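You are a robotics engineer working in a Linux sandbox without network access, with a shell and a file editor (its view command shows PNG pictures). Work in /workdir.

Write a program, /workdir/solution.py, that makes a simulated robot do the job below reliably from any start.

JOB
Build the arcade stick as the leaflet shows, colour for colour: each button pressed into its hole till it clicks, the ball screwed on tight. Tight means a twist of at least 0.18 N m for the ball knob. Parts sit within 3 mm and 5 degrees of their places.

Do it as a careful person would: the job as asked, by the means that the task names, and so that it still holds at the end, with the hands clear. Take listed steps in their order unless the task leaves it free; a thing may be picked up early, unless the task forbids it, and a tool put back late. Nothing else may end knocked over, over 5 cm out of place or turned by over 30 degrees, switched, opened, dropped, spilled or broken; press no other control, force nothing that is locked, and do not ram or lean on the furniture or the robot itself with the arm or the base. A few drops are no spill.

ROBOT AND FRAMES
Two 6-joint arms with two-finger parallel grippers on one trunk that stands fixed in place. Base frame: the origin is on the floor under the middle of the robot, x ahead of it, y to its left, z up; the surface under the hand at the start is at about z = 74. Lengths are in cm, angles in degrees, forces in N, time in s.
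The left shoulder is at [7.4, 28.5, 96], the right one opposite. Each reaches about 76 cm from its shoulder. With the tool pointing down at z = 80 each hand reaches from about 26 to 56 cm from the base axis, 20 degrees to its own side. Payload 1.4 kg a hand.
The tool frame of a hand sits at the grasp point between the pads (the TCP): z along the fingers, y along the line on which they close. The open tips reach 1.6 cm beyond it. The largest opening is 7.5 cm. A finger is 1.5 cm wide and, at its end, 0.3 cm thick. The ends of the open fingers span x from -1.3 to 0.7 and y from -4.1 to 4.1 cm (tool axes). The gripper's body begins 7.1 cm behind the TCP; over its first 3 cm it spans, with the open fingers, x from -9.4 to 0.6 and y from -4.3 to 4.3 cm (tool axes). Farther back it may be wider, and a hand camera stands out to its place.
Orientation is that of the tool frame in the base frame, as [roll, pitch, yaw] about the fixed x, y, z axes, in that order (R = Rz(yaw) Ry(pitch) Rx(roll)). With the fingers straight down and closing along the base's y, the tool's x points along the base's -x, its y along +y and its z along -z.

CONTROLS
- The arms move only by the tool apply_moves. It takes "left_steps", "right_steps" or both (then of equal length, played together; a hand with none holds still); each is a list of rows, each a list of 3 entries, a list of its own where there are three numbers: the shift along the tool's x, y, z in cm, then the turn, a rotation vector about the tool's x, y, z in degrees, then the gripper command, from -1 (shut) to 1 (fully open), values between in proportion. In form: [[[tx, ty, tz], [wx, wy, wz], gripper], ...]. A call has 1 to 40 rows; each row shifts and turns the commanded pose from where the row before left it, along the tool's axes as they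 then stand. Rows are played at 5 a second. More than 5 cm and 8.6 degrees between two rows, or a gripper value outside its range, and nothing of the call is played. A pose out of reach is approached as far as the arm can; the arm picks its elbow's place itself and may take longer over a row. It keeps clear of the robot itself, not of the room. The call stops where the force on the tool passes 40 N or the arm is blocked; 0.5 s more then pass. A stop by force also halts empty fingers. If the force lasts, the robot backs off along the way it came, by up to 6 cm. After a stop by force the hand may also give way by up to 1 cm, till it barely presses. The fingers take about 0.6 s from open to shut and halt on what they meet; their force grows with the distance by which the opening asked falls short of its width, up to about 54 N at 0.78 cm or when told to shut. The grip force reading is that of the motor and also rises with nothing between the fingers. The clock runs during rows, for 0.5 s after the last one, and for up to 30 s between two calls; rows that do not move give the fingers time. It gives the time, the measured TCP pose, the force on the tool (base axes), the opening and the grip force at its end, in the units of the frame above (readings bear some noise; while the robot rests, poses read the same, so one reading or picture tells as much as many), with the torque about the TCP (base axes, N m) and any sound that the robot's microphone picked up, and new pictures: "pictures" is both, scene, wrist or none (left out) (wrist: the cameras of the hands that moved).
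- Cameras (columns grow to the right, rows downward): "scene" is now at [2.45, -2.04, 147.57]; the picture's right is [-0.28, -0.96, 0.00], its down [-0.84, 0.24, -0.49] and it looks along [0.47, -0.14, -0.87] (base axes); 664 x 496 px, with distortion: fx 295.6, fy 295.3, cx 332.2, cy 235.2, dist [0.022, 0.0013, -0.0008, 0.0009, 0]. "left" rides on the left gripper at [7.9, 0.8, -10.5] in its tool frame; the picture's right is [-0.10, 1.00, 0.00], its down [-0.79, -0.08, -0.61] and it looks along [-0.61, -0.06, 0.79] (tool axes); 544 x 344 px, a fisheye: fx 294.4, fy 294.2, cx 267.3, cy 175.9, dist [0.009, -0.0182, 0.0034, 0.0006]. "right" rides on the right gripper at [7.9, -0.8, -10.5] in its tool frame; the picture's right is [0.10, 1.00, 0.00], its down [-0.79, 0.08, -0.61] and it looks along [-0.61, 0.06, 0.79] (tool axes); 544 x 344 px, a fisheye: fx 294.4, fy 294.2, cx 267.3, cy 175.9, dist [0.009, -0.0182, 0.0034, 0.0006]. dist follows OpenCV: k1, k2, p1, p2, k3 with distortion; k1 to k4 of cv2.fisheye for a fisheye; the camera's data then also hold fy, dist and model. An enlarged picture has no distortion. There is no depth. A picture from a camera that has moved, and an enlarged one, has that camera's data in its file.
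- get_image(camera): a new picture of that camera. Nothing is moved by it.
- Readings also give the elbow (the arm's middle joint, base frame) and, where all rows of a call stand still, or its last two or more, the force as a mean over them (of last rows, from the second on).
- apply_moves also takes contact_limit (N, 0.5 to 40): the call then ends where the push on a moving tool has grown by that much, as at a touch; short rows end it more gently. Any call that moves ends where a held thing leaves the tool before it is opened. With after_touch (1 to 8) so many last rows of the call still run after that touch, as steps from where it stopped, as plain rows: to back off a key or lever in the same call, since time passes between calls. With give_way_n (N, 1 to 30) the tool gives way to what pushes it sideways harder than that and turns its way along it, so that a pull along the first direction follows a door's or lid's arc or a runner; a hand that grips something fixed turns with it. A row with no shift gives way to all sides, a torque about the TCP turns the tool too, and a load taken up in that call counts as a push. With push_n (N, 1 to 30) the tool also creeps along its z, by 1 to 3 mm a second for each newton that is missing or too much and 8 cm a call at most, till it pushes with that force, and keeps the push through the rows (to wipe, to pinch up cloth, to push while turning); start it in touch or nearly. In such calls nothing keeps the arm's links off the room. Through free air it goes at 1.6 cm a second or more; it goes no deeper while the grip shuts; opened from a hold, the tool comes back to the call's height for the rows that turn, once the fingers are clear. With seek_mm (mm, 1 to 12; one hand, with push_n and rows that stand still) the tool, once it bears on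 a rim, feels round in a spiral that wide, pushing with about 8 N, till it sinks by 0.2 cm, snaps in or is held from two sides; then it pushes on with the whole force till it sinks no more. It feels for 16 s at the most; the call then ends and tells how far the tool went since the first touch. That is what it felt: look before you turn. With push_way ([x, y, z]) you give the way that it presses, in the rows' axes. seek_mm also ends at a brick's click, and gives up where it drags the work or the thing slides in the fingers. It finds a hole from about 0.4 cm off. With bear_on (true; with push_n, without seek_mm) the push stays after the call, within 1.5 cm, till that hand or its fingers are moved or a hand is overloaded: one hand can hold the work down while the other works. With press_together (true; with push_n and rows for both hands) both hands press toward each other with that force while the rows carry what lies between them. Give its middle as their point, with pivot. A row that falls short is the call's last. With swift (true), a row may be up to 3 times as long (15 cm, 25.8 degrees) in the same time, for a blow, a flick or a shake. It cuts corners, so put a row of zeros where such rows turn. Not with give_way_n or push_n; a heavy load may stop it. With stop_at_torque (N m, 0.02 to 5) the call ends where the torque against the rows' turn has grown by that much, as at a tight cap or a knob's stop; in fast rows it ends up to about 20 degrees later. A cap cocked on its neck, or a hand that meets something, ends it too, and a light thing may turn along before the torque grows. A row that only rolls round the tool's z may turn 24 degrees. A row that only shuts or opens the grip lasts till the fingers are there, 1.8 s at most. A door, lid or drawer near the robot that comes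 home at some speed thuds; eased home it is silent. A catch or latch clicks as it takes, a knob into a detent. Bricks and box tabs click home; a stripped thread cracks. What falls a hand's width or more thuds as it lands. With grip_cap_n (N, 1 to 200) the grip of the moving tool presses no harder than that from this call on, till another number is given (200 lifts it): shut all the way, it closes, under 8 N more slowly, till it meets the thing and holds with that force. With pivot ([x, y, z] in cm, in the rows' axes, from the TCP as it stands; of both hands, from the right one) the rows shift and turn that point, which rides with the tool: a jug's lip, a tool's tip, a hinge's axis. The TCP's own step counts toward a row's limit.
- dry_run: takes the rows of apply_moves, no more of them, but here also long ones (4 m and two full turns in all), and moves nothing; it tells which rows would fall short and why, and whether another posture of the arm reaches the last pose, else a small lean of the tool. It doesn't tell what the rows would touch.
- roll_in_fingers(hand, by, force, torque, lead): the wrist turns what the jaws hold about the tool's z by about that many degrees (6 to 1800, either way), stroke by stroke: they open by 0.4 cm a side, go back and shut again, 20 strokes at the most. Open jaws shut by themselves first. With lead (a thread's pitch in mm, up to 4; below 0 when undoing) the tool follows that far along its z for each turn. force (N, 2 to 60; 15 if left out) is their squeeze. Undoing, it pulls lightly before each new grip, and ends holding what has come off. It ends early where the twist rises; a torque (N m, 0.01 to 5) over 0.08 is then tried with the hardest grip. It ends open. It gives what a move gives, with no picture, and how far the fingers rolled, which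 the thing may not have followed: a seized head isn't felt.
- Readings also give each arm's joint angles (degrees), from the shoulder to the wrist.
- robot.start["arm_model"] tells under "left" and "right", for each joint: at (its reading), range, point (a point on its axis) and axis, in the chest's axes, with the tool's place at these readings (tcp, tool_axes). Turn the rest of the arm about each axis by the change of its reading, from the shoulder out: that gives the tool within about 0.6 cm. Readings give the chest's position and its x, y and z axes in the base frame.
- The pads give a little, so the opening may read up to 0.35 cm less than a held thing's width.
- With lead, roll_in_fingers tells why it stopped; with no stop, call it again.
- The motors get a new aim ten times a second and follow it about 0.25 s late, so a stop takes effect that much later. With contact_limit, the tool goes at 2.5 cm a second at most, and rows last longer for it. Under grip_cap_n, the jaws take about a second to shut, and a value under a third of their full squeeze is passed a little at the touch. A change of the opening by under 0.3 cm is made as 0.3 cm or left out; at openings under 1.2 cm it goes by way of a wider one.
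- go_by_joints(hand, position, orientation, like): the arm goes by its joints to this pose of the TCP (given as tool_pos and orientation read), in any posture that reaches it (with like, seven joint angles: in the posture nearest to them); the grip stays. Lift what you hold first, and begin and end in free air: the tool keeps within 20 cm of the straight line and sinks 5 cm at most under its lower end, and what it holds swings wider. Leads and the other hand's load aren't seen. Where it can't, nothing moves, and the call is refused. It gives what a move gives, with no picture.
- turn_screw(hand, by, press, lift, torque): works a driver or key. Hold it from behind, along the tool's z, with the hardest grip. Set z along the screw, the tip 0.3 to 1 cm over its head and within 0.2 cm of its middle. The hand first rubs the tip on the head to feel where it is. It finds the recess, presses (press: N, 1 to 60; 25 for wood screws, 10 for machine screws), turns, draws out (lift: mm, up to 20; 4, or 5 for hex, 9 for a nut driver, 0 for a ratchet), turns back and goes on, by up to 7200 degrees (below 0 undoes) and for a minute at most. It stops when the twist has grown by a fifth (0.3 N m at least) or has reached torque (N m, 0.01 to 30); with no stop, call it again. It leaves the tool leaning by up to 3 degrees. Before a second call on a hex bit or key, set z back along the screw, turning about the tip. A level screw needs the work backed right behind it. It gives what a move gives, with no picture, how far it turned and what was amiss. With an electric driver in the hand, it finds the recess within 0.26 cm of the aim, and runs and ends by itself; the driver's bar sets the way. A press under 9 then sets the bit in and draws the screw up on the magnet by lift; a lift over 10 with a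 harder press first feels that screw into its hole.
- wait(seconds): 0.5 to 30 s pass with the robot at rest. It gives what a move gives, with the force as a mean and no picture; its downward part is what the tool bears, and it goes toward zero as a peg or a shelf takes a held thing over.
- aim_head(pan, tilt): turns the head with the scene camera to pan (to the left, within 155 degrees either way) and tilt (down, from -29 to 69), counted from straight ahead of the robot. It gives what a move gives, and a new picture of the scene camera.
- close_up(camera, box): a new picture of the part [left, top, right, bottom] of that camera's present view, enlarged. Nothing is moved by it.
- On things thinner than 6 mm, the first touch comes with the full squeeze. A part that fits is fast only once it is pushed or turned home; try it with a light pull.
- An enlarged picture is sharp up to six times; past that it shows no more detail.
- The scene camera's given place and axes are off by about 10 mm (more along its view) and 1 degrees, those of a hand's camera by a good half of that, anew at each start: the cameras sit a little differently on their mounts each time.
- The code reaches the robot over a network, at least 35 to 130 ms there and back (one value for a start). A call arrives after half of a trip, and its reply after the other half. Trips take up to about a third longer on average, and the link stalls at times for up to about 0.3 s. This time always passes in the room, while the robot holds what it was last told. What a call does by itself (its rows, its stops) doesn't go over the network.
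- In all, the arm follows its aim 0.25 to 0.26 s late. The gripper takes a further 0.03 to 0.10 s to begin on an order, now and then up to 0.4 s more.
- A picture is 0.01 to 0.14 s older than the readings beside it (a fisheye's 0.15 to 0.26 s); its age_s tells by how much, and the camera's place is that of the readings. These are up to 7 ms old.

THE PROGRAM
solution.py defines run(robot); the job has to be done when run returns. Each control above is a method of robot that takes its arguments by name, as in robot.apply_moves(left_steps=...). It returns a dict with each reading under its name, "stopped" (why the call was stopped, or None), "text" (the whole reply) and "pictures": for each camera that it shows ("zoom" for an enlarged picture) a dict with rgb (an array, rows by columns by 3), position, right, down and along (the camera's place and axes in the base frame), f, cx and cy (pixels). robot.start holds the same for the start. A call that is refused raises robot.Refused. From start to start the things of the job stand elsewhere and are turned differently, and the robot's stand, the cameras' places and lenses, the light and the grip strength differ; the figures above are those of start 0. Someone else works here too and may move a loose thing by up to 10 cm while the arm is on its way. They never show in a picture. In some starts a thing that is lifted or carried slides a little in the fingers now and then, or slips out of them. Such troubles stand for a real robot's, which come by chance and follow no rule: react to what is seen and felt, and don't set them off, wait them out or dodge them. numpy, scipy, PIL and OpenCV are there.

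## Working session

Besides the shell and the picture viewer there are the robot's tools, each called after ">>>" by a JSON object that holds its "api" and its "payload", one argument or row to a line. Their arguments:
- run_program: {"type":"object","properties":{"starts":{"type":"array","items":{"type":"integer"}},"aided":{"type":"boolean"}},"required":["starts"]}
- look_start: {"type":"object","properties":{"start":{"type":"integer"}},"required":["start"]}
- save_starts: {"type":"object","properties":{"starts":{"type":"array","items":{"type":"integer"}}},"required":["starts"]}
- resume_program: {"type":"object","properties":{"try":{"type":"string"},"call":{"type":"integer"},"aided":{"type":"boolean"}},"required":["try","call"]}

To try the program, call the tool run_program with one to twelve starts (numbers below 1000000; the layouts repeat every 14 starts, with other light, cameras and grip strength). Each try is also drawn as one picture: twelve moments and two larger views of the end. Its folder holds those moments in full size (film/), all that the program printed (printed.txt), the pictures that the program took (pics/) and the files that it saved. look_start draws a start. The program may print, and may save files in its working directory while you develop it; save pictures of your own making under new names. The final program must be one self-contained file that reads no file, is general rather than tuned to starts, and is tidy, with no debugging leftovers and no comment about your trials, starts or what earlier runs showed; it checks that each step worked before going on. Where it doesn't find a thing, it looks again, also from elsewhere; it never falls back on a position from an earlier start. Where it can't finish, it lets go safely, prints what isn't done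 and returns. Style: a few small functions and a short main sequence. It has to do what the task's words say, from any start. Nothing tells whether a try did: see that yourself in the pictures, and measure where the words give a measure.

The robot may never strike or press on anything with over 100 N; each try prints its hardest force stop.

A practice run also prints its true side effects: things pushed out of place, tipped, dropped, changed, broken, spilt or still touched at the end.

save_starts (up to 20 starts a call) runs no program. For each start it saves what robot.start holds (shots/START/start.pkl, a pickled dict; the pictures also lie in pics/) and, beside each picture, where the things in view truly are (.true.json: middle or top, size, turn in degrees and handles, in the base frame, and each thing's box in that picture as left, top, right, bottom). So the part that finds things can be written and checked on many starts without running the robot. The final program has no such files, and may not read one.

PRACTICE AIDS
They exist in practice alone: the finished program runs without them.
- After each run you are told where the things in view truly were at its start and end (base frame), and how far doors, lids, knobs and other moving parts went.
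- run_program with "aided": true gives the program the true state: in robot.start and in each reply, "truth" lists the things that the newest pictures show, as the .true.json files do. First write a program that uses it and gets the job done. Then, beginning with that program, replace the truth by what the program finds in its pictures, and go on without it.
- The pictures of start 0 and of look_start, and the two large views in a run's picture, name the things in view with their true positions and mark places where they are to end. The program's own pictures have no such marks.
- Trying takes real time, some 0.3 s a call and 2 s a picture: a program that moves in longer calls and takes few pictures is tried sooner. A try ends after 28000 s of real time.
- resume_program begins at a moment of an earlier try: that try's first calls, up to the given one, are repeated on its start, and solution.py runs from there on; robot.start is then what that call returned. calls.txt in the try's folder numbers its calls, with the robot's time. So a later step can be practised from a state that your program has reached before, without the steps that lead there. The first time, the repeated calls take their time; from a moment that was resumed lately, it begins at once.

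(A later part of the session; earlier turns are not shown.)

```bash
cd /workdir/dev; ls; cat mk.sh; wc -l m*.py dbg.py ex.py; cat m1_geom.py m2_view.py
```

```text
W.pkl
ba.py
cal.pkl
core.py
dbg.py
e10.py
e11.py
e12.py
e13.py
e14.py
e8.py
e9.py
ex.py
exp1.py
f1.py
f1p.py
f1q.py
f2.py
fitcal.py
fitcal2.py
fitprof.py
fitprof2.py
fitprof3.py
fitprof4.py
fric.py
ik.py
kin.py
kv.py
lib0.py
lib1.py
m1_geom.py
m2_view.py
m3_arm.py
m4_shape.py
m5_scene.py
m6_plan.py
m7_hand.py
mk.sh
mont.py
old_m3_arm.txt
plot.py
prof.py
sc1.py
sc2.py
t1.py
t2.py
t3.py
t5.py
tips.py
tips2.py
tips3.py
tips4.py
trk.py
vis0.py
#!/bin/bash
cd /workdir/dev; cat $(ls m[0-9]_*.py) > core.py
[ -n "$1" ] && cat core.py dbg.py "$@" > ../solution.py
true
   81 m1_geom.py
  188 m2_view.py
  186 m3_arm.py
  179 m4_shape.py
  136 m5_scene.py
   45 m6_plan.py
   61 m7_hand.py
   13 mont.py
   28 dbg.py
   69 ex.py
  986 total
"""Builds the arcade stick that the leaflet shows.

All places are in the case's frame: the origin is the middle of its top panel,
x points to its back, y to its left, z up. Lengths are in cm, angles in degrees.
"""
import itertools

import cv2
import numpy as np
from scipy.optimize import least_squares
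from scipy.spatial.transform import Rotation

UP = np.array([0.0, 0.0, 1.0])


class Trouble(Exception):
    """A step did not work out."""


# ---------------------------------------------------------------- geometry

def pose(p=(0, 0, 0), R=np.eye(3)):
    T = np.eye(4)
    T[:3, :3], T[:3, 3] = R, p
    return T


def inv(T):
    return pose(-T[:3, :3].T @ T[:3, 3], T[:3, :3].T)


def apply(T, points):
    return np.asarray(points, float) @ T[:3, :3].T + T[:3, 3]


def turn(vector):
    return Rotation.from_rotvec(vector, degrees=True).as_matrix()


def to_pose(x):
    """The pose for a shift and a rotation vector."""
    return pose(x[:3], turn(x[3:]))


def to_vector(T):
    return np.r_[T[:3, 3], Rotation.from_matrix(T[:3, :3]).as_rotvec(degrees=True)]


def shifted(T, shift):
    return pose(shift) @ T


def unit(v):
    v = np.asarray(v, float)
    return v / (np.linalg.norm(v, axis=-1, keepdims=True) + 1e-12)


def level(heading):
    """The level unit vector with this heading."""
    return np.array([np.cos(np.radians(heading)), np.sin(np.radians(heading)), 0.0])


def heading_of(v):
    return np.degrees(np.arctan2(v[1], v[0]))


def angle(a, b):
    return np.degrees(np.arccos(np.clip(unit(a) @ unit(b), -1, 1)))


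def tool_pose(point, heading, lean, depth=0.0):
    """Fingers closing level and leaning toward the heading, the point `depth` beyond the TCP."""
    R = turn(UP * heading) @ turn([0, -lean, 0]) @ np.diag([-1.0, 1.0, -1.0])
    return pose(point - depth * R[:, 2], R)


def soft(r):
    """Residuals reshaped so that far-off ones count for little."""
    return np.sign(r) * np.sqrt(np.log1p(r * r))


# ---------------------------------------------------------------- pictures

def camera_pose(picture):
    axes = np.array([picture[k] for k in ("right", "down", "along")]).T
    return pose(picture["position"], Rotation.from_matrix(axes).as_matrix())


class View:
    """An enlarged picture. `T` is the camera's place in the case's frame."""

    def __init__(self, picture):
        self.rgb = picture["rgb"].astype(np.float32)
        self.f, self.centre = picture["f"], np.array([picture["cx"], picture["cy"]])
        self.size = np.array(self.rgb.shape[1::-1])
        self.T = camera_pose(picture)
        self.jaws = None  # the tool's pose and opening, if it holds something

    def flatten(self, local):
        return local[..., :2] / np.maximum(local[..., 2:], 0.5) * self.f + self.centre

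    def pixel(self, points, T=None):
        return self.flatten(apply(inv(self.T if T is None else T), points))

    def rays(self, uv):
        uv = np.asarray(uv, float)
        return np.concatenate([(uv - self.centre) / self.f, np.ones(uv.shape[:-1] + (1,))], -1)

    def on_plane(self, uv, z):
        d = self.rays(uv) @ self.T[:3, :3].T
        return self.T[:3, 3] + d * (z - self.T[2, 3]) / np.minimum(d[..., 2:], -1e-6)

    def inside(self, uv, margin=2):
        return ((uv > margin) & (uv < self.size - 1 - margin)).all(-1)

    def shows(self, points):
        """Which of these points lie neither in the case nor against a finger."""
        shown = (points[:, 2] > -0.15) | (abs(points[:, :2]) > CASE_HALF).any(1)
        if self.jaws:
            x, y, z = apply(inv(self.jaws[0]), points).T
            shown &= (abs(y) < self.jaws[1] / 2 - 0.1) | (x > 0.9) | (z > 1.9)
        return shown


def sample(image, uv):
    """The image's values at these pixels."""
    flat = uv.reshape(-1, 2).astype(np.float32)
    grid = np.resize(flat, (len(flat) // 1000 + 1, 1000, 2))
    values = cv2.remap(image, grid, None, cv2.INTER_LINEAR, borderMode=cv2.BORDER_REPLICATE)
    return values.reshape((-1,) + image.shape[2:])[:len(flat)].reshape(uv.shape[:-1] + image.shape[2:])


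def blur(image, sigma):
    return cv2.GaussianBlur(image, (0, 0), sigma)


def enlarge(robot, camera, lens, local, half_angle):
    """A close-up about a point given in the camera's axes."""
    height, width = lens["rgb"].shape[:2]
    spread = np.arctan2(np.hypot(*local[:2]), local[2])
    radius = spread if lens["model"] == "fisheye" else np.tan(spread)
    middle = unit(local[:2]) * radius * lens["f"] + [lens["cx"], lens["cy"]]
    half = np.radians(half_angle) * lens["f"] * np.array([1, 1 if lens["model"] == "fisheye" else 0.75])
    half = np.minimum(half, [width / 2, height / 2])
    middle = np.clip(middle, half, [width, height] - half)
    box = [int(v) for v in np.r_[middle - half, middle + half]]
    return View(robot.close_up(camera=camera, box=box)["pictures"]["zoom"])


# ---------------------------------------------------------------- the case

HOLES = np.array([(1.6, 0.8, 0), (2.8, -2.85, 0), (2.8, -6.5, 0), (2.0, -10.15, 0),
                  (-2.3, 1.4, 0), (-1.1, -2.25, 0), (-1.1, -5.9, 0), (-1.9, -9.55, 0)])
STICK = np.array([0.0, 7.8, 0.0])
CASE_HALF = np.array([9.0, 13.5])
STRIPES = ((-5.42, (255, 150, 90)), (-5.96, (255, 235, 90)), (-6.5, (100, 215, 205)))
HOLE_RING, STICK_RING = 1.75, 3.17
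TABLE_Z, BOARD_Z = -6.0, -5.1


def panel_colours(points):
    """What the bare top panel looks like at these points, and which of them lie on it."""
    x, y = points[..., 0], points[..., 1]
    colours = np.empty(x.shape + (3,), np.float32)
    colours[:] = (85, 90, 120)
    for middle, colour in STRIPES:
        colours[abs(x - middle) < 0.18] = colour
    colours[abs(y) > 12.3] = (130, 95, 75)
    hole = np.min([np.hypot(x - a, y - b) for a, b, _ in HOLES], 0)
    stick = np.hypot(x - STICK[0], y - STICK[1])
    colours[hole < 1.5], colours[stick < 1.1] = 10, 60
    colours[(abs(hole - HOLE_RING) < 0.06) | (abs(stick - STICK_RING) < 0.06)] = 235
    return colours, (abs(x) < CASE_HALF[0]) & (abs(y) < CASE_HALF[1])


def panel_marks():
    """Points on the white rings (kind 0) and the yellow stripe (kind 1), with their normals."""
    marks = []
    for middle, radius, count in [(h, HOLE_RING, 48) for h in HOLES] + [(STICK, STICK_RING, 80)]:
        for a in np.arange(count) * 360 / count:
            marks.append((middle + radius * level(a), level(a), 0))
    marks += [((STRIPES[1][0], y, 0), level(0), 1) for y in np.arange(-12, 12, 0.2)]
    return tuple(np.array(column) for column in zip(*marks))


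MARKS = panel_marks()


def swing_to_panel(view, span):
    """Turns the view's camera, by up to `span`, to where the panel's colours match best."""
    grid = np.stack(np.meshgrid(np.arange(0, view.size[0], 2.0), np.arange(0, view.size[1], 2.0)), -1)
    colours, mask = panel_colours(view.on_plane(grid, 0))
    sigma = view.f * np.radians(0.6)
    cover = blur(mask.astype(np.float32), sigma / 2)
    colours = blur(colours * mask[..., None], sigma / 2) / np.maximum(cover, 1e-3)[..., None]
    chosen = np.random.default_rng(0).permutation(np.flatnonzero(cover > 0.8))[:1000]
    if len(chosen) < 50:
        return
    rays, colours = view.rays(grid).reshape(-1, 3)[chosen], colours.reshape(-1, 3)[chosen]
    steps = np.arange(-span, span + 0.1, 0.75)
    turns = turn(list(itertools.product(steps, steps, (-5, -2.5, 0, 2.5, 5) if span > 6 else (0,))))
    uv = view.flatten(rays @ turns.transpose(0, 2, 1))
    seen = view.inside(uv).astype(np.float32)[..., None]
    count = seen.sum(1, keepdims=True) + 1
    a, b = ((c - (c * seen).sum(1, keepdims=True) / count) * seen
            for c in (sample(blur(view.rgb, sigma), uv), colours))
    match = (a * b).sum((1, 2)) / np.sqrt((a * a).sum((1, 2)) * (b * b).sum((1, 2)) + 1)
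    view.T = view.T @ pose(R=turns[np.argmax(match * np.sqrt(count.ravel()))].T)


def mark_maps(view):
    """How white and how yellow each pixel is."""
    red, green, blue = np.moveaxis(view.rgb, 2, 0)
    return blur(np.dstack([view.rgb.min(2), np.minimum(red, green) - blue]), 0.8)


def slide_to_panel(view, span):
    """Shifts the view's camera, by up to `span`, to where most marks lie on bright lines."""
    maps = mark_maps(view)
    lines = np.dstack([cv2.morphologyEx(maps[..., k], cv2.MORPH_TOPHAT, np.ones((size, size)))
                       for k, size in enumerate((7, 25))])
    lines = blur(np.clip(lines - 8, 0, 25), 1.5)
    points, _, kinds = (column[::3] for column in MARKS)
    shifts = np.array(list(itertools.product(np.arange(-span, span + 0.01, 0.12), repeat=3)))
    uv = view.pixel(points - shifts[:, None])
    score = (sample(lines, uv)[:, np.arange(len(kinds)), kinds] * view.inside(uv)).sum(1)
    view.T = shifted(view.T, shifts[score.argmax()])


def find_marks(view, maps, T, reach):
    """Looks across each mark, `reach` pixels either way, for its bright line."""
    points, normals, kinds = MARKS
    each = np.arange(len(points))
    uv = view.pixel(points, T)
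    across = unit((view.pixel(points + 0.02 * np.cross(normals, UP), T) - uv)[:, ::-1] * [1, -1])
    scale = abs(((view.pixel(points + 0.02 * normals, T) - uv) * across).sum(1)) / 0.02
    side = (np.maximum(scale * np.where(kinds, 0.27, 0.13), 2.0)[:, None] * across)[:, None]
    steps = np.linspace(-1, 1, 29)
    line = uv[:, None] + reach * steps[:, None] * across[:, None]
    middle, left, right = (sample(maps, line + s)[each, :, kinds] for s in (0, -side, side))
    ridge = middle - np.maximum(left, right)
    best = (ridge * (1 - 0.4 * steps ** 2)).argmax(1)
    found = line[each, best]
    profile = sample(maps, found[:, None] + 1.15 * steps[:, None] * side)[each, :, kinds]
    floor = 0.65 * profile[:, [0, -1]].max(1) + 0.35 * profile.max(1)
    weight = np.maximum(profile - floor[:, None], 0) + 1e-6
    found = found + 1.15 * (weight @ steps / weight.sum(1))[:, None] * side[:, 0]
    good = (ridge[each, best] > 12) & (best % 28 > 0) & view.inside(uv, 4) & (apply(inv(T), points)[:, 2] > 1.5)
    return points[good], found[good], across[good]


def fit_panel(view, doubt=(1.0, 3.0), reaches=(14, 9, 5, 3, 2.5)):
    """Moves the view's camera till the panel's marks fit; tells how many of them do."""
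    maps, x = mark_maps(view), np.zeros(6)
    for reach in reaches:
        points, found, across = find_marks(view, maps, view.T @ to_pose(x), reach)
        if len(points) < 20:
            return 0

        def misses(x):
            return ((view.pixel(points, view.T @ to_pose(x)) - found) * across).sum(1)

        x = least_squares(lambda x: np.r_[soft(misses(x) / (0.08 * reach + 0.1)), x / np.repeat(doubt, 3)],
                          x, max_nfev=12).x
    fitting = int((abs(misses(x)) < 0.7).sum())
    view.T = view.T @ to_pose(x)
    return fitting
```

```bash
cd /workdir/dev; cat m3_arm.py m4_shape.py
```

```text
# ---------------------------------------------------------------- arms

JOINT_AXES = np.array([(0, 0, 1), (0, 1, 0), (0, 1, 0), (0, 1, 0), (1, 0, 0), (0, 0, -1.0)])
JOINT_POINTS = np.array([(0, 0, 0), (2, 0, 0), (2, 0, 26.4), (26.5, 0, 32.4), (26.5, 0, 25), (26.5, 0, 25.0)])
JOINT_ZERO = np.array([0, 0, 90, 90, 0, 0.0])
JOINT_LOW = np.array([-120, -60, 36, -84, -80, -114.0])
JOINT_HIGH = np.array([120, 112, 168, 84, 80, 114.0])
FLANGE = pose((22.1, 0, 8.37), np.diag([-1.0, 1.0, -1.0]))
UPPER_ARM, FOREARM, ELBOW_BEND = 26.4, np.hypot(24.5, 6), np.arctan2(6, 24.5)
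DEAD_BAND, BACKLASH = np.array([0.2, 0.5, 0.4, 0.3, 0.25, 0.25]), np.array([0.15, 0, 0, 0, 0.09, 0.04])
STIFFNESS = np.array([80, 80, 80, 10, 10, 10.0])
MODEL_DOUBT = np.r_[1, 1, 1, 5, 3, 4, [2.5] * 3, [0.7] * 3, [0.4] * 3, [0.5] * 3]
OPEN = 7.5


def forward(q):
    """The tool's pose, from the shoulder, for these joint angles."""
    T = np.eye(4)
    for R, point in zip(turn(JOINT_AXES * (q - JOINT_ZERO)[:, None]), JOINT_POINTS):
        T = T @ pose(point - R @ point, R)
    return T @ FLANGE


def backward(T):
    """The joint angles for poses of the tool; the arm is stretched where they lie too far."""
    def dot(a, b):
        return (a * b).sum(-1)

    x, y, z, p = np.moveaxis(T[..., :3, :], -1, 0)
    wrist = p - 4.4 * x - 16.63 * z
    out = unit(wrist * [1, 1, 0])
    normal = np.cross(UP, out)
    down = unit(z - dot(z, normal)[..., None] * normal)
    r, h = dot(wrist - 7.4 * down, out) - 2, (wrist - 7.4 * down) @ UP
    bend = np.arccos(np.clip((r * r + h * h - UPPER_ARM ** 2 - FOREARM ** 2) / (2 * UPPER_ARM * FOREARM), -1, 0.98))
    shoulder = np.arctan2(r, h) - np.arctan2(FOREARM * np.sin(bend), UPPER_ARM + FOREARM * np.cos(bend))
    elbow = bend + ELBOW_BEND
    pitch = np.pi - shoulder - elbow - np.arctan2(dot(down, out), down @ -UP)
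    unrolled = np.cross(normal, down)
    return np.degrees(np.stack([np.arctan2(out[..., 1], out[..., 0]), shoulder, elbow, pitch,
                                np.arcsin(np.clip(dot(z, normal), -1, 1)),
                                np.arctan2(dot(unrolled, -y), dot(unrolled, x))], -1))


def wind_up(q, force, torque=(0, 0, 0)):
    """By how much the joints' aims must lead them to exert this force and torque at the TCP."""
    T = forward(q)
    motions = [to_vector(inv(T) @ forward(q + 0.1 * step)) for step in np.eye(6)] / np.radians(0.1)
    load = np.r_[np.array(force) @ T[:3, :3] / 100, np.radians(np.array(torque) @ T[:3, :3])]
    return np.degrees(motions @ load / STIFFNESS)


def subdivided(path, pace):
    """A path of joint angles in steps that are short enough for a row."""
    dense = [path[0]]
    for q in path[1:]:
        step = to_vector(inv(forward(dense[-1])) @ forward(q))
        count = max(np.linalg.norm(step[:3]) / pace, np.linalg.norm(step[3:]) / (1.7 * pace), abs(q - dense[-1]).max() / (2.4 * pace))
        dense += list(np.linspace(dense[-1], q, int(count) + 2)[1:])
    return dense


def leeway(q):
    """How far the joints are from their limits."""
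    return np.minimum(q - JOINT_LOW, JOINT_HIGH - q).min(-1)


class Arm:
    """One arm, with a model of how its true pose differs from its readings."""

    def __init__(self, robot, side):
        self.robot, self.side = robot, side
        self.shoulder = pose((6, 30 if side == "left" else -30, 96))
        self.lens = robot.start["pictures"][side]
        self.q = np.zeros(6)
        self.read(robot.start)
        self.sent = self.q.copy()
        self.grip, self.swaying = 1.0, False
        self.stated_mount = inv(self.shoulder @ self.reading) @ camera_pose(self.lens)
        self.mount = self.stated_mount
        self.base, self.errors, self.sightings = np.eye(4), np.zeros(18), []
        self.offset = np.eye(4)  # what the latest picture showed to be amiss in the model

    def read(self, reply):
        self.reply = reply
        R = Rotation.from_euler("xyz", reply[self.side + "_orientation"], degrees=True).as_matrix()
        self.reading = inv(self.shoulder) @ pose(reply[self.side + "_tool_pos"], R)
        motors = backward(self.reading)
        self.q = np.clip(self.q, motors - BACKLASH, motors + BACKLASH)
        self.width = reply[self.side + "_gripper_width"]

    def camera_at(self, q, errors):
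        """Errors: joint offsets, the shoulder's place, the camera's place on the hand."""
        return self.base @ to_pose(errors[6:12]) @ forward(q + errors[:6]) @ self.stated_mount @ to_pose(errors[12:])

    @property
    def camera(self):
        return self.offset @ self.camera_at(self.q, self.errors)

    @property
    def tool(self):
        return self.camera @ inv(self.mount)

    def joints(self, T):
        """The joint readings that put the fingers at these poses."""
        before = inv(self.offset @ self.base @ to_pose(self.errors[6:12]))
        after = self.mount @ inv(self.stated_mount @ to_pose(self.errors[12:]))
        return backward(before @ T @ after) - self.errors[:6]

    def learn(self, view):
        """Takes in where a view truly was and refits the model."""
        self.sightings.append((self.q, view.T))

        def misses(x):
            gaps = [to_vector(inv(T) @ self.camera_at(q, x * MODEL_DOUBT)) for q, T in self.sightings]
            return np.r_[np.ravel(np.array(gaps) / np.repeat([0.08, 0.15], 3)), x]

        self.errors = least_squares(misses, self.errors / MODEL_DOUBT, max_nfev=15).x * MODEL_DOUBT

    def look(self, point, half_angle):
        self.rest()
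        view = enlarge(self.robot, self.side, self.lens, apply(inv(self.camera), point), half_angle)
        view.T = self.camera
        return view

    def play(self, path, pace=3.0, **options):
        """Sends the joints' aims through these angles; tells whether nothing stopped them."""
        path = subdivided([self.sent, *path], pace)
        for first in range(0, len(path) - 1, 40):
            aims = path[first:first + 41]
            steps = [to_vector(inv(forward(a)) @ forward(b)) for a, b in zip(aims, aims[1:])]
            rows = [[s[:3].tolist(), s[3:].tolist(), self.grip] for s in steps]
            for aim in aims:
                self.q = np.clip(self.q, aim - 1.0, aim + 1.0)
            self.read(self.robot.apply_moves(**{self.side + "_steps": rows}, **options))
            self.sent, self.swaying = aims[-1], True
            if self.reply["stopped"] or "out of reach" in self.reply["text"]:
                self.sent = self.q.copy()
                return False
        return True

    def move(self, *poses, **options):
        """Moves the fingers through these poses in straight lines."""
        start, path = self.tool, []
        for T in poses:
            shift, spin = T[:3, 3] - start[:3, 3], to_vector(inv(start) @ T)[3:]
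            count = int(max(np.linalg.norm(shift) / 2.5, np.linalg.norm(spin) / 4.5)) + 1
            path += [self.joints(shifted(start, shift * k) @ pose(R=turn(spin * k))) for k in np.arange(1, count + 1) / count]
            start = T
        return self.play(path, **options)

    def nudge(self, *shifts):
        """Shifts the aim; each shift counts from where the aim is now."""
        return self.play([backward(shifted(forward(self.sent), shift @ self.base[:3, :3])) for shift in shifts])

    @property
    def lead(self):
        """How far the aim lies beyond the fingers."""
        return self.base[:3, :3] @ (forward(self.sent) - forward(self.q))[:3, 3]

    def settle(self, T, tolerance=(0.12, 0.12, 0.2)):
        """Moves the fingers to a pose in free air and corrects what the joints' friction leaves."""
        self.move(T)
        for n in range(14):
            error = T[:3, 3] - self.tool[:3, 3]
            if (abs(error) < tolerance).all():
                break
            self.nudge(np.clip(0.8 * error, -0.3, 0.3))
        say('    settle',n,error)

    def rest(self):
        """Lets the arm come to rest if it has moved since it last did."""
        if self.swaying:
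            self.play([self.sent] * 2)
        self.swaying = False

    def park(self):
        side = 1 if self.side == "left" else -1
        self.offset = np.eye(4)
        self.play([backward(tool_pose(np.array([19.0, 14 * side, 4]), 0, 0))])

    def set_grip(self, width, **options):
        self.grip = float(np.clip(2 * width / OPEN - 1, -1, 1))
        self.play([self.sent], **options)


# ---------------------------------------------------------------- parts in pictures

class Shape:
    """A turned part. Its profile runs counter-clockwise, as (radius, height above its foot)."""

    def __init__(self, name, profile, lying=None):
        corners = np.array(profile, float)
        self.name, self.lying = name, lying
        self.radius, self.height = corners.max(0)
        fine = np.vstack([np.linspace(a, b, int(np.linalg.norm(b - a) / 0.12) + 2)[:-1]
                          for a, b in zip(corners, np.roll(corners, -1, 0))])
        along = unit(np.roll(fine, -1, 0) - fine)
        around = np.array([level(a) for a in range(0, 360, 4)])
        self.skin = fine[:, None, :1] * around + fine[:, None, 1:] * UP
        self.normals = along[:, None, 1:] * around - along[:, None, :1] * UP
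        before = np.roll(along, 1, 0)
        self.creases = ((before[:, 0] * along[:, 1] - before[:, 1] * along[:, 0] > 0.4) & (fine[:, 0] > 0.05))[:, None]
        self.tangents = np.cross(UP, around) + 0 * self.skin
        solid = cv2.fillPoly(np.zeros((500, 500), np.uint8), [np.int32(corners * 100 + 20)], 1)
        solid[:, :20] = solid[:, 20:21]
        self.solid = cv2.erode(solid, np.ones((3, 3)))

    def hidden(self, points, eye):
        path = points[:, None] + np.arange(0.04, 4, 0.06)[:, None] * unit(eye - points)[:, None]
        cells = np.clip(np.array([path[..., 2], np.hypot(path[..., 0], path[..., 1])]) * 100 + 20.5, 0, 499)
        return self.solid[tuple(cells.astype(int))].any(1)

    def outline(self, eye):
        """The points where the surface turns away from the eye or has a crease, and their normals."""
        facing = (self.normals * (eye - self.skin)).sum(2, keepdims=True)
        points, normals = [], []
        for axis in (0, 1):
            other = np.roll(facing, 1, axis)
            edge = (facing * other < 0)[..., 0] & (np.hypot(self.skin[..., 0], self.skin[..., 1]) > 0.05)
            share = abs(facing) / (abs(facing) + abs(other) + 1e-9)
            points.append((self.skin + axis * share * (np.roll(self.skin, 1, 1) - self.skin))[edge])
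            normals.append((self.normals + share * (np.roll(self.normals, 1, axis) - self.normals))[edge])
        crease = self.creases & (np.minimum(facing, np.roll(facing, 1, 0))[..., 0] > 0.12 * np.linalg.norm(eye))
        points.append(self.skin[crease])
        normals.append(np.cross(self.tangents[crease], eye - self.skin[crease]))
        points, normals = np.vstack(points), unit(np.vstack(normals))
        seen = ~self.hidden(points, eye)
        return points[seen], normals[seen]

    def face(self, eye):
        """Points spread over the side that the eye sees."""
        squarely = (self.normals * unit(eye - self.skin)).sum(2) > 0.25
        points = self.skin[squarely & (np.hypot(self.skin[..., 0], self.skin[..., 1]) > 0.4)]
        points = points[::len(points) // 150 + 1]
        return points[~self.hidden(points, eye)]

    def resting(self, spot, heading=None):
        """The pose with its middle over a spot of a surface: standing, or lying toward a heading."""
        if heading is None:
            return pose(spot)
        tilt, height = self.lying
        R = turn(UP * heading) @ turn([0, tilt, 0])
        return pose(spot + UP * height - R[:, 2] * self.height / 2, R)


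BUTTON = Shape("button", [(0, 0), (1.26, 0), (1.457, 0.24), (1.457, 2.0), (1.65, 2.0), (1.65, 2.22), (1.518, 2.36),
                          (1.29, 2.36), (1.29, 2.2), (1.23, 2.2)]
               + [(1.23 * k, 3.0 - 0.32 * k * k) for k in np.linspace(1, 0, 7)], lying=(83.5, 1.6))
SLEEVE = Shape("sleeve", [(0.465, 0), (0.7, 0), (0.7, 2.6), (0.465, 2.6)], lying=(90, 0.7))
WASHER = Shape("washer", [(0.746, 0), (1.9, 0), (1.9, 0.22), (0.746, 0.22)])
BALL = Shape("ball", [(0, 0)] + [(1.75 * np.sin(a), 1.58 - 1.75 * np.cos(a)) for a in np.linspace(0.445, np.pi, 40)])


class Fingertips:
    """The outer edges of the fingers' ends, in the tool's frame."""
    height = 0.0

    def __init__(self, width):
        width += 0.21 * (width > 0.5)  # the pads stand proud of the fingers
        edge = np.array([(0.455 - 0.18 * z, z) for z in np.arange(0, 1.41, 0.05)]
                        + [(0.19, 1.45), (0.176, 1.5), (0.148, 1.56), (0.12, 1.605), (0.08, 1.63)])
        self.points = np.vstack([np.insert(edge * [side, 1] + [side * width / 2, 0], 0, 0.55, 1) for side in (-1, 1)])
        self.along = np.vstack([np.insert(np.gradient(edge, axis=0) * [side, 1], 0, 0, 1) for side in (-1, 1)])

    def outline(self, eye):
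        return self.points, unit(np.cross(self.along, eye - self.points))


HUES = {"red": (-25, 11), "orange": (11, 33), "yellow": (33, 70), "green": (85, 165), "blue": (200, 250)}


def tinted(rgb, colour):
    """Which of these pixels have the colour."""
    hsv = cv2.cvtColor(np.float32(rgb).reshape(1, -1, 3), cv2.COLOR_RGB2HSV).reshape(rgb.shape)
    hue, strength, light = np.moveaxis(hsv, -1, 0)
    if colour == "white":
        return (strength < 0.3) & (light > 40)
    low, high = HUES[colour]
    return ((hue - low) % 360 < high - low) & (strength > 0.36) & (light > 22)


def colour_share(view, shape, T, colour):
    points = apply(T, shape.face(apply(inv(T), view.T[:3, 3])))
    uv = view.pixel(points[view.shows(points)])
    return (tinted(sample(view.rgb, uv), colour) & view.inside(uv)).mean()


def trace(view, shape, T):
    """The outline of a part at pose T: its points, their pixels and the way across it there."""
    camera = inv(T) @ view.T
    points, normals = shape.outline(camera[:3, 3])
    shown = view.shows(apply(T, points))
    points, normals = points[shown], normals[shown]
    return points, view.pixel(points, camera), unit((normals @ camera[:3, :3])[:, :2])


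def edge_field(rgb, sigma):
    """The direction of the picture's edges, as the cosine and sine of twice their angle."""
    dy, dx = np.gradient(blur(rgb, max(1.0, sigma / 3)), axis=(0, 1))
    xx, yy, xy = (dx * dx).sum(2), (dy * dy).sum(2), (dx * dy).sum(2)
    return blur(np.dstack([xx - yy, 2 * xy]) / (xx + yy + 12)[..., None], sigma)


def search(view, shape, poses, span, depths=(0,), colour=None):
    """Slides each pose across the line of sight, by up to `span`; gives the likeliest ones first."""
    sight = poses[0][:3, 3] - view.T[:3, 3]
    side = unit(np.cross(sight, view.T[:3, 1]))
    steps = np.arange(-span, span + 0.01, 0.1)
    shifts = np.array(list(itertools.product(steps, steps, depths))) @ [side, unit(np.cross(sight, side)), unit(sight)]
    field = edge_field(view.rgb, 0.05 * view.f / np.linalg.norm(sight))
    tint = np.float32(tinted(view.rgb, colour)) if colour else None
    found = []
    for T in poses:
        points, _, across = (a[::2] for a in trace(view, shape, T))
        doubled = np.c_[across[:, 0] ** 2 - across[:, 1] ** 2, 2 * across[:, 0] * across[:, 1]]
        uv = view.pixel(apply(T, points) + shifts[:, None])
        score = ((sample(field, uv) * doubled).sum(2) * view.inside(uv)).mean(1)
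        if colour:
            face = apply(T, shape.face(apply(inv(T), view.T[:3, 3]))[::4])
            score += 0.3 * sample(tint, view.pixel(face + shifts[:, None])).mean(1)
        found.append((score.max(), shifted(T, shifts[score.argmax()])))
    return [T for _, T in sorted(found, key=lambda pair: -pair[0])]


def find_edges(image, uv, across, reach):
    """Looks `reach` pixels to either side of each pixel for the strongest step of colour."""
    steps = np.arange(-reach - 1.5, reach + 1.6, 0.5)
    line = sample(image, uv[:, None] + steps[:, None] * across[:, None])
    slope, steps = np.linalg.norm(line[:, 4:] - line[:, :-4], axis=2), steps[2:-2]
    peak = (slope[:, 1:-1] >= slope[:, 2:]) & (slope[:, 1:-1] >= slope[:, :-2])
    best = (peak * slope[:, 1:-1] * (1 - 0.6 * (steps[1:-1] / (reach + 0.1)) ** 2)).argmax(1) + 1
    low, top, high = (slope[np.arange(len(uv)), best + k] for k in (-1, 0, 1))
    offset = steps[best] + 0.25 * np.clip((high - low) / (2 * top - low - high + 1e-6), -1, 1)
    return uv + offset[:, None] * across, peak.any(1) & (top > 7)


def fit_part(view, shape, T, doubt):
    """Moves a part's pose till its outline fits; also tells what share of the outline does."""
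    image, middle = blur(view.rgb, 0.8), pose(UP * shape.height / 2)
    per_cm = view.f / np.linalg.norm(T[:3, 3] - view.T[:3, 3])
    x, doubt = np.zeros(6), np.array(doubt, float)

    def moved(x):
        return pose(x[:3] * doubt[:3]) @ T @ middle @ pose(R=turn(T[:3, :3].T @ (x[3:] * doubt[3:]))) @ inv(middle)

    for reach in np.maximum(per_cm * np.array([0.12, 0.09, 0.06, 0.04]), 2).round():
        points, uv, across = trace(view, shape, moved(x))
        found, good = find_edges(image, uv, across, reach)
        good &= view.inside(uv)

        def misses(x):
            return ((view.pixel(apply(moved(x), points)) - found) * across).sum(1)[good]

        x = least_squares(lambda x: np.r_[soft(misses(x) / (0.15 * reach + 0.1)), x], x, max_nfev=10).x
    return moved(x), (abs(misses(x)) < 0.8).sum() / len(points)


def see(view, part, poses, span, depths=(0,), doubt=(0.4, 0.4, 0.4, 2, 2, 2)):
    """The pose of a part that is within `span` of one of these poses, or None."""
    fits = [fit_part(view, part.shape, T, doubt) for T in search(view, part.shape, poses, span, depths, part.colour)[:4]]
    T, share = max(fits, key=lambda fit: fit[1])
    return T if share > 0.5 and colour_share(view, part.shape, T, part.colour) > 0.35 else None
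```

```bash
cd /workdir/dev; cat m5_scene.py m6_plan.py m7_hand.py
```

```text
# ---------------------------------------------------------------- the head's camera

BUTTON_COLOURS = ("red", "yellow", "green", "white")
SHAPES = {"blue": (BALL, SLEEVE), "orange": (WASHER,), **{colour: (BUTTON,) for colour in BUTTON_COLOURS}}
BOARD_MIDDLE, BOARD_HALF = np.array([-0.8, 0.0]), np.array([16.0, 27.5])


class Part:
    def __init__(self, shape, colour, T):
        self.shape, self.colour, self.T = shape, colour, T

    def __str__(self):
        return f"{self.colour} {self.shape.name}"

    @property
    def middle(self):
        return apply(self.T, UP * self.shape.height / 2)

    @property
    def upright(self):
        """Whether it stands the way up in which it is fitted; sleeve and washer have two such ways."""
        rise = self.T[2, 2]
        return (abs(rise) if self.shape in (SLEEVE, WASHER) else rise) > 0.9


def floor_z(point):
    """The height of what lies under a point: the case, the board or the table."""
    if (abs(point[:2]) < CASE_HALF).all():
        return 0.0
    return BOARD_Z if (abs(point[:2] - BOARD_MIDDLE) < BOARD_HALF + 0.5).all() else TABLE_Z


def grounded(view, uv, height):
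    """Where the thing at this pixel is, if it is that high above what it rests on."""
    for z in (0.0, BOARD_Z, TABLE_Z):
        point = view.on_plane(uv, z + height)
        if floor_z(point) >= z:
            return point


def grid(xs, ys, step):
    return np.stack(np.meshgrid(np.arange(*xs, step), np.arange(*ys, step), 0.0, indexing="ij"), -1)[:, :, 0]


def best_match(image, templates):
    """The score, the index and the corner of the template (with its mask) that matches best."""
    found = []
    for index, (template, mask) in enumerate(templates):
        match = np.nan_to_num(cv2.matchTemplate(image, template, cv2.TM_CCOEFF_NORMED, mask=np.uint8(mask)), posinf=0)
        found.append((match.max(), index, np.unravel_index(match.argmax(), match.shape)))
    return max(found)


class Head:
    """The scene camera. It is used while the arms are parked."""

    def __init__(self, robot):
        self.robot = robot
        for pan, tilt in ((0, 50), (-20, 45), (20, 45), (0, 60)):
            self.lens = robot.aim_head(pan=pan, tilt=tilt)["pictures"]["scene"]
            self.to_case = inv(self.guess_case(View(self.lens)))
            view = self.look(np.zeros(3), 11)
            swing_to_panel(view, 2.25)
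            if fit_panel(view, (3, 3)) > 400:
                self.to_case = view.T @ inv(camera_pose(self.lens))
                return
        raise Trouble("the case was not found")

    @staticmethod
    def guess_case(view):
        """About where the case is, in the base frame."""
        table, window = grid((25, 100), (-55, 55), 0.3) + UP * (74 - TABLE_Z), grid((-15, 15), (-15, 15), 0.3)
        turns = turn(np.outer(np.arange(-45, 46, 3), UP))
        panels = [panel_colours(window @ R) for R in turns]
        _, index, corner = best_match(sample(view.rgb, view.pixel(table)), [(blur(c, 0.8), m) for c, m in panels])
        return pose(table[corner] - window[0, 0], turns[index])

    def look(self, point, half_angle):
        T = self.to_case @ camera_pose(self.lens)
        view = enlarge(self.robot, "scene", self.lens, apply(inv(T), point), half_angle)
        view.T = T
        return view

    def read_leaflet(self):
        """The buttons' colours, hole by hole, from the drawing that shows the stick from above."""
        window, scales = grid((-4.5, 4.5), (-6, 6), 0.07), np.arange(0.3, 0.41, 0.015)
        drawings = []
        for scale in scales:
            points = window / scale
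            disc = np.linalg.norm(points[..., None, :] - HOLES, axis=-1).min(-1) < 1.5
            paper = (abs(points[..., :2]) > CASE_HALF + [0.4, 0]).any(-1)
            drawings.append((np.float32(disc | paper), (abs(points[..., :2]) < CASE_HALF + [2, 0.8]).all(-1)))
        sheet = np.array([(0.3, 0, 0.92), (0, 1, 0), (0, 0, 0)]) * [[1.1], [1], [1]]
        for half_angle in (12, 18, 28):
            middle = np.array([24.5, -13.0, -2.5])
            view = self.look(middle, half_angle)
            flat = sample(view.rgb, view.pixel(middle + grid((-half_angle, half_angle), (-1.5 * half_angle, 1.5 * half_angle), 0.07) @ sheet))
            score, index, corner = best_match(flat.max(2), drawings)
            spots = np.int32(corner + (HOLES * scales[index] - window[0, 0])[:, :2] / 0.07)
            shares = np.array([[tinted(flat[r - 3:r + 4, c - 3:c + 4], colour).mean() for colour in BUTTON_COLOURS]
                               for r, c in spots])
            if score > 0.6 and (shares.max(1) > 0.7).all():
                return [BUTTON_COLOURS[k] for k in shares.argmax(1)]
        raise Trouble("the leaflet could not be read")

    def survey(self):
        """The colour and rough place of every blob on the table that could be a part."""
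        view, step = self.look(np.array([-18.0, 0, TABLE_Z]), 34), 0.15
        uv = view.pixel(grid((-48, 16), (-52, 52), step) + UP * (TABLE_Z + 2))
        rgb, blobs = blur(sample(view.rgb, uv), 0.7), []
        around = cv2.medianBlur(np.uint8(rgb.mean(2)), 81)
        for colour in SHAPES:
            mask = tinted(rgb, colour) & view.inside(uv)
            if colour in ("white", "orange"):
                mask &= (rgb.min(2) if colour == "white" else rgb.max(2)) > np.minimum(1.3 * around, 240)
            disc = cv2.getStructuringElement(cv2.MORPH_ELLIPSE, (9, 9) if colour == "white" else (4, 4))
            mask = np.float32(cv2.morphologyEx(np.uint8(mask), cv2.MORPH_OPEN, disc))
            density = blur(mask, 1.0 / step)
            peaks = (density > (0.1 if colour == 'blue' else 0.22)) & (density == cv2.dilate(density, np.ones((25, 25)))) & (blur(mask, 2.5 / step) < 0.5)
            blobs += [(colour, grounded(view, pixel, 1.8)) for pixel in uv[peaks]]
        return blobs

    def inspect(self, shape, colour, point):
        """The part near this point, seen from close up, or None."""
        view = self.look(point, 9)
        spot = np.r_[point[:2], floor_z(point)]
        poses = [shape.resting(spot)] + [shape.resting(spot, a) for a in range(0, 360, 15) if shape.lying]
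        fits = [fit_part(view, shape, T, (0.2, 0.2, 0.2, 0.2, 0.2, 8)) for T in search(view, shape, poses, 1.2, colour=colour)[:4]]
        T, share = max(fits, key=lambda fit: fit[1])
        self.last=(view,fits)
        if share < 0.5 or colour_share(view, shape, T, colour) < 0.4:
            return None
        part = Part(shape, colour, T)
        height = shape.height / 2 if part.upright or not shape.lying else shape.lying[1]
        height += 0.8 * (shape is WASHER)
        return Part(shape, colour, shifted(T, grounded(view, view.pixel(part.middle), height) - part.middle))
# ---------------------------------------------------------------- planning

# Per part: the height at which it is held, how far beyond the TCP that is, and the opening on the way to it.
HOLDS = {BUTTON: (2.1, 0.9, 5.0), SLEEVE: (1.9, 1.0, 3.2), WASHER: (0.1, 1.15, 5.4), BALL: (1.58, 0.6, 5.2)}
SPINS, LEANS = np.arange(-180, 180, 7.5), np.arange(-72, 109, 4)
GRASPS = np.array([[tool_pose(np.zeros(3), spin, lean) for spin in SPINS] for lean in LEANS])


def hand_spheres(width):
    """The hand as spheres (x, y, z, radius) in the tool's frame."""
    spheres = [(8.6, 0, -11.4, 1.5), (5, 0, -12.5, 1.5), (-4.4, 0, -16.6, 5)]
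    spheres += [(x, y, -8.6, 1.5) for x in (-7.9, -4.4, -0.9) for y in (-3.3, 0, 3.3)]
    for z, far, thick in ((1.6, -0.6, 0.25), (0.5, -1.3, 0.4), (-1.2, -2.4, 0.7), (-3, -4, 1.5), (-5, -6, 2.2)):
        spheres += [(x, side * (width / 2 + y), z, 0) for x in (far, 0.6) for y in (0, thick) for side in (-1, 1)]
    return np.array(spheres)


def clearance(points, others):
    """How far these points are from the fixed things and from other parts, given by their middles."""
    def box(middle, half, top):
        gaps = np.concatenate([abs(points[..., :2] - middle) - half, points[..., 2:] - top], -1)
        return np.linalg.norm(np.maximum(gaps, 0), axis=-1) + np.minimum(gaps.max(-1), 0)

    gaps = [points[..., 2] - TABLE_Z, 20 - points[..., 0], box(0, CASE_HALF, 0),
            box(BOARD_MIDDLE, BOARD_HALF, BOARD_Z), box(STICK[:2], 0.5, 3.5)]
    for middle in others:
        gaps.append(np.maximum(np.linalg.norm(points[..., :2] - middle[:2], axis=-1) - 1.75, points[..., 2] - middle[2] - 1.5))
    return np.min(gaps, 0)


def grasp_costs(arm, shape, T, width, others):
    """For a part at pose T: the tool's poses by lean and spin, and how awkward each of them is."""
    height, depth, _ = HOLDS[shape]
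    tools = T @ pose(UP * height) @ GRASPS @ pose(-UP * depth)
    q = arm.joints(tools)
    slack = np.minimum(leeway(q), leeway(arm.joints(shifted(tools, 4 * UP))))
    usable, spheres = slack > 2, hand_spheres(width)
    points = spheres[:, :3] @ tools[usable][:, :3, :3].transpose(0, 2, 1) + tools[usable][:, None, :3, 3]
    gap = (clearance(points, others) - spheres[:, 3]).min(-1)
    costs = np.full(slack.shape, np.inf)
    costs[usable] = (np.where(gap > 0.1, 0.3 / np.maximum(gap, 0.1), np.inf) + 5 / slack[usable]
                     + (q[usable][:, 4] / 70) ** 2 + (q[usable][:, 5] / 110) ** 2)
    return tools, costs


# ---------------------------------------------------------------- using a hand's camera

def calibrate(arm):
    """Learns from pictures of the panel where the hand's camera truly is."""
    toward = heading_of(-arm.base[:3, 3])
    for swing, lean, distance in ((0, 25, 30), (-35, 25, 26), (0, 15, 42), (35, 25, 26), (30, 45, 20),
                                  (0, 45, 17), (-30, 45, 20), (0, 40, 42)):
        T = tool_pose(np.zeros(3), toward + swing, lean)
        sight = turn(UP * (toward + swing)) @ turn([0, 70 - lean, 0])[:, 0]
        poses = [shifted(T, -d * sight - (T @ arm.mount)[:3, 3]) for d in range(distance, 60)]
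        reachable = [q for q in arm.joints(np.array(poses)) if leeway(q) > 3]
        if reachable:
            arm.play(reachable[:1])
            view = arm.look(np.zeros(3), 32 if distance < 40 else 22)
            swing_to_panel(view, 12 if len(arm.sightings) < 1 else 5.25)
            n=fit_panel(view);say('cal',arm.side,n,to_vector(inv(arm.camera)@view.T))
            if n > 300:
                arm.learn(view)
    if len(arm.sightings) < 4:
        raise Trouble(f"the {arm.side} hand's camera did not find the case")


def find_fingers(arm):
    """Learns where the fingertips are in the camera's view, with the table behind them."""
    for heading in (0, 20, -20):
        arm.play([backward(tool_pose(np.array([26.0, 0, -4]), heading, 0))])
        T = np.eye(4)
        for width, span, depths in ((0, 1.5, (0,)), (6, 0, np.arange(-2, 2, 0.1))):
            arm.set_grip(width)
            view = arm.look(apply(arm.tool, UP * 1.2), 17)
            view.T, tips = arm.mount, Fingertips(arm.width)
            T, share = fit_part(view, tips, search(view, tips, [T], span, depths)[0], (0.2, 0.2, 0.2, 0.3, 0.3, 0.3))
        say('tips',share,to_vector(T))
        if share > 0.7:
            arm.mount = inv(T) @ arm.mount
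            return
    raise Trouble(f"the {arm.side} fingertips were not seen")


def see(view, part, span, depth=0.5, doubt=2.0):
    """The part's pose as this view shows it, or None."""
    T = search(view, part.shape, [part.T], span, (-depth, 0, depth), part.colour)[0]
    T, share = fit_part(view, part.shape, T, (0.4, 0.4, 0.4) + (doubt,) * 3)
    cs=colour_share(view, part.shape, T, part.colour)
    say('  see',part,round(share,2),round(cs,2),T[:3,3]-part.T[:3,3],T[:3,2]);keep('see',view,P=T,shape=part.shape.name)
    return T if share > 0.4 and cs > 0.3 else None


def find_panel(arm, point):
    """Corrects the arm's pose by the panel's marks about a point; gives the view."""
    view = arm.look(point, 32)
    believed = view.T
    slide_to_panel(view, 1.2)
    n=fit_panel(view, (0.4, 1.0), (8, 5, 3, 2.5));say('  panel',n,apply(view.T@inv(believed),point)-point,to_vector(view.T@inv(believed))[3:])
    if n > 80:
        arm.offset = view.T @ inv(believed) @ arm.offset
    else:
        view.T = believed
    return view
```

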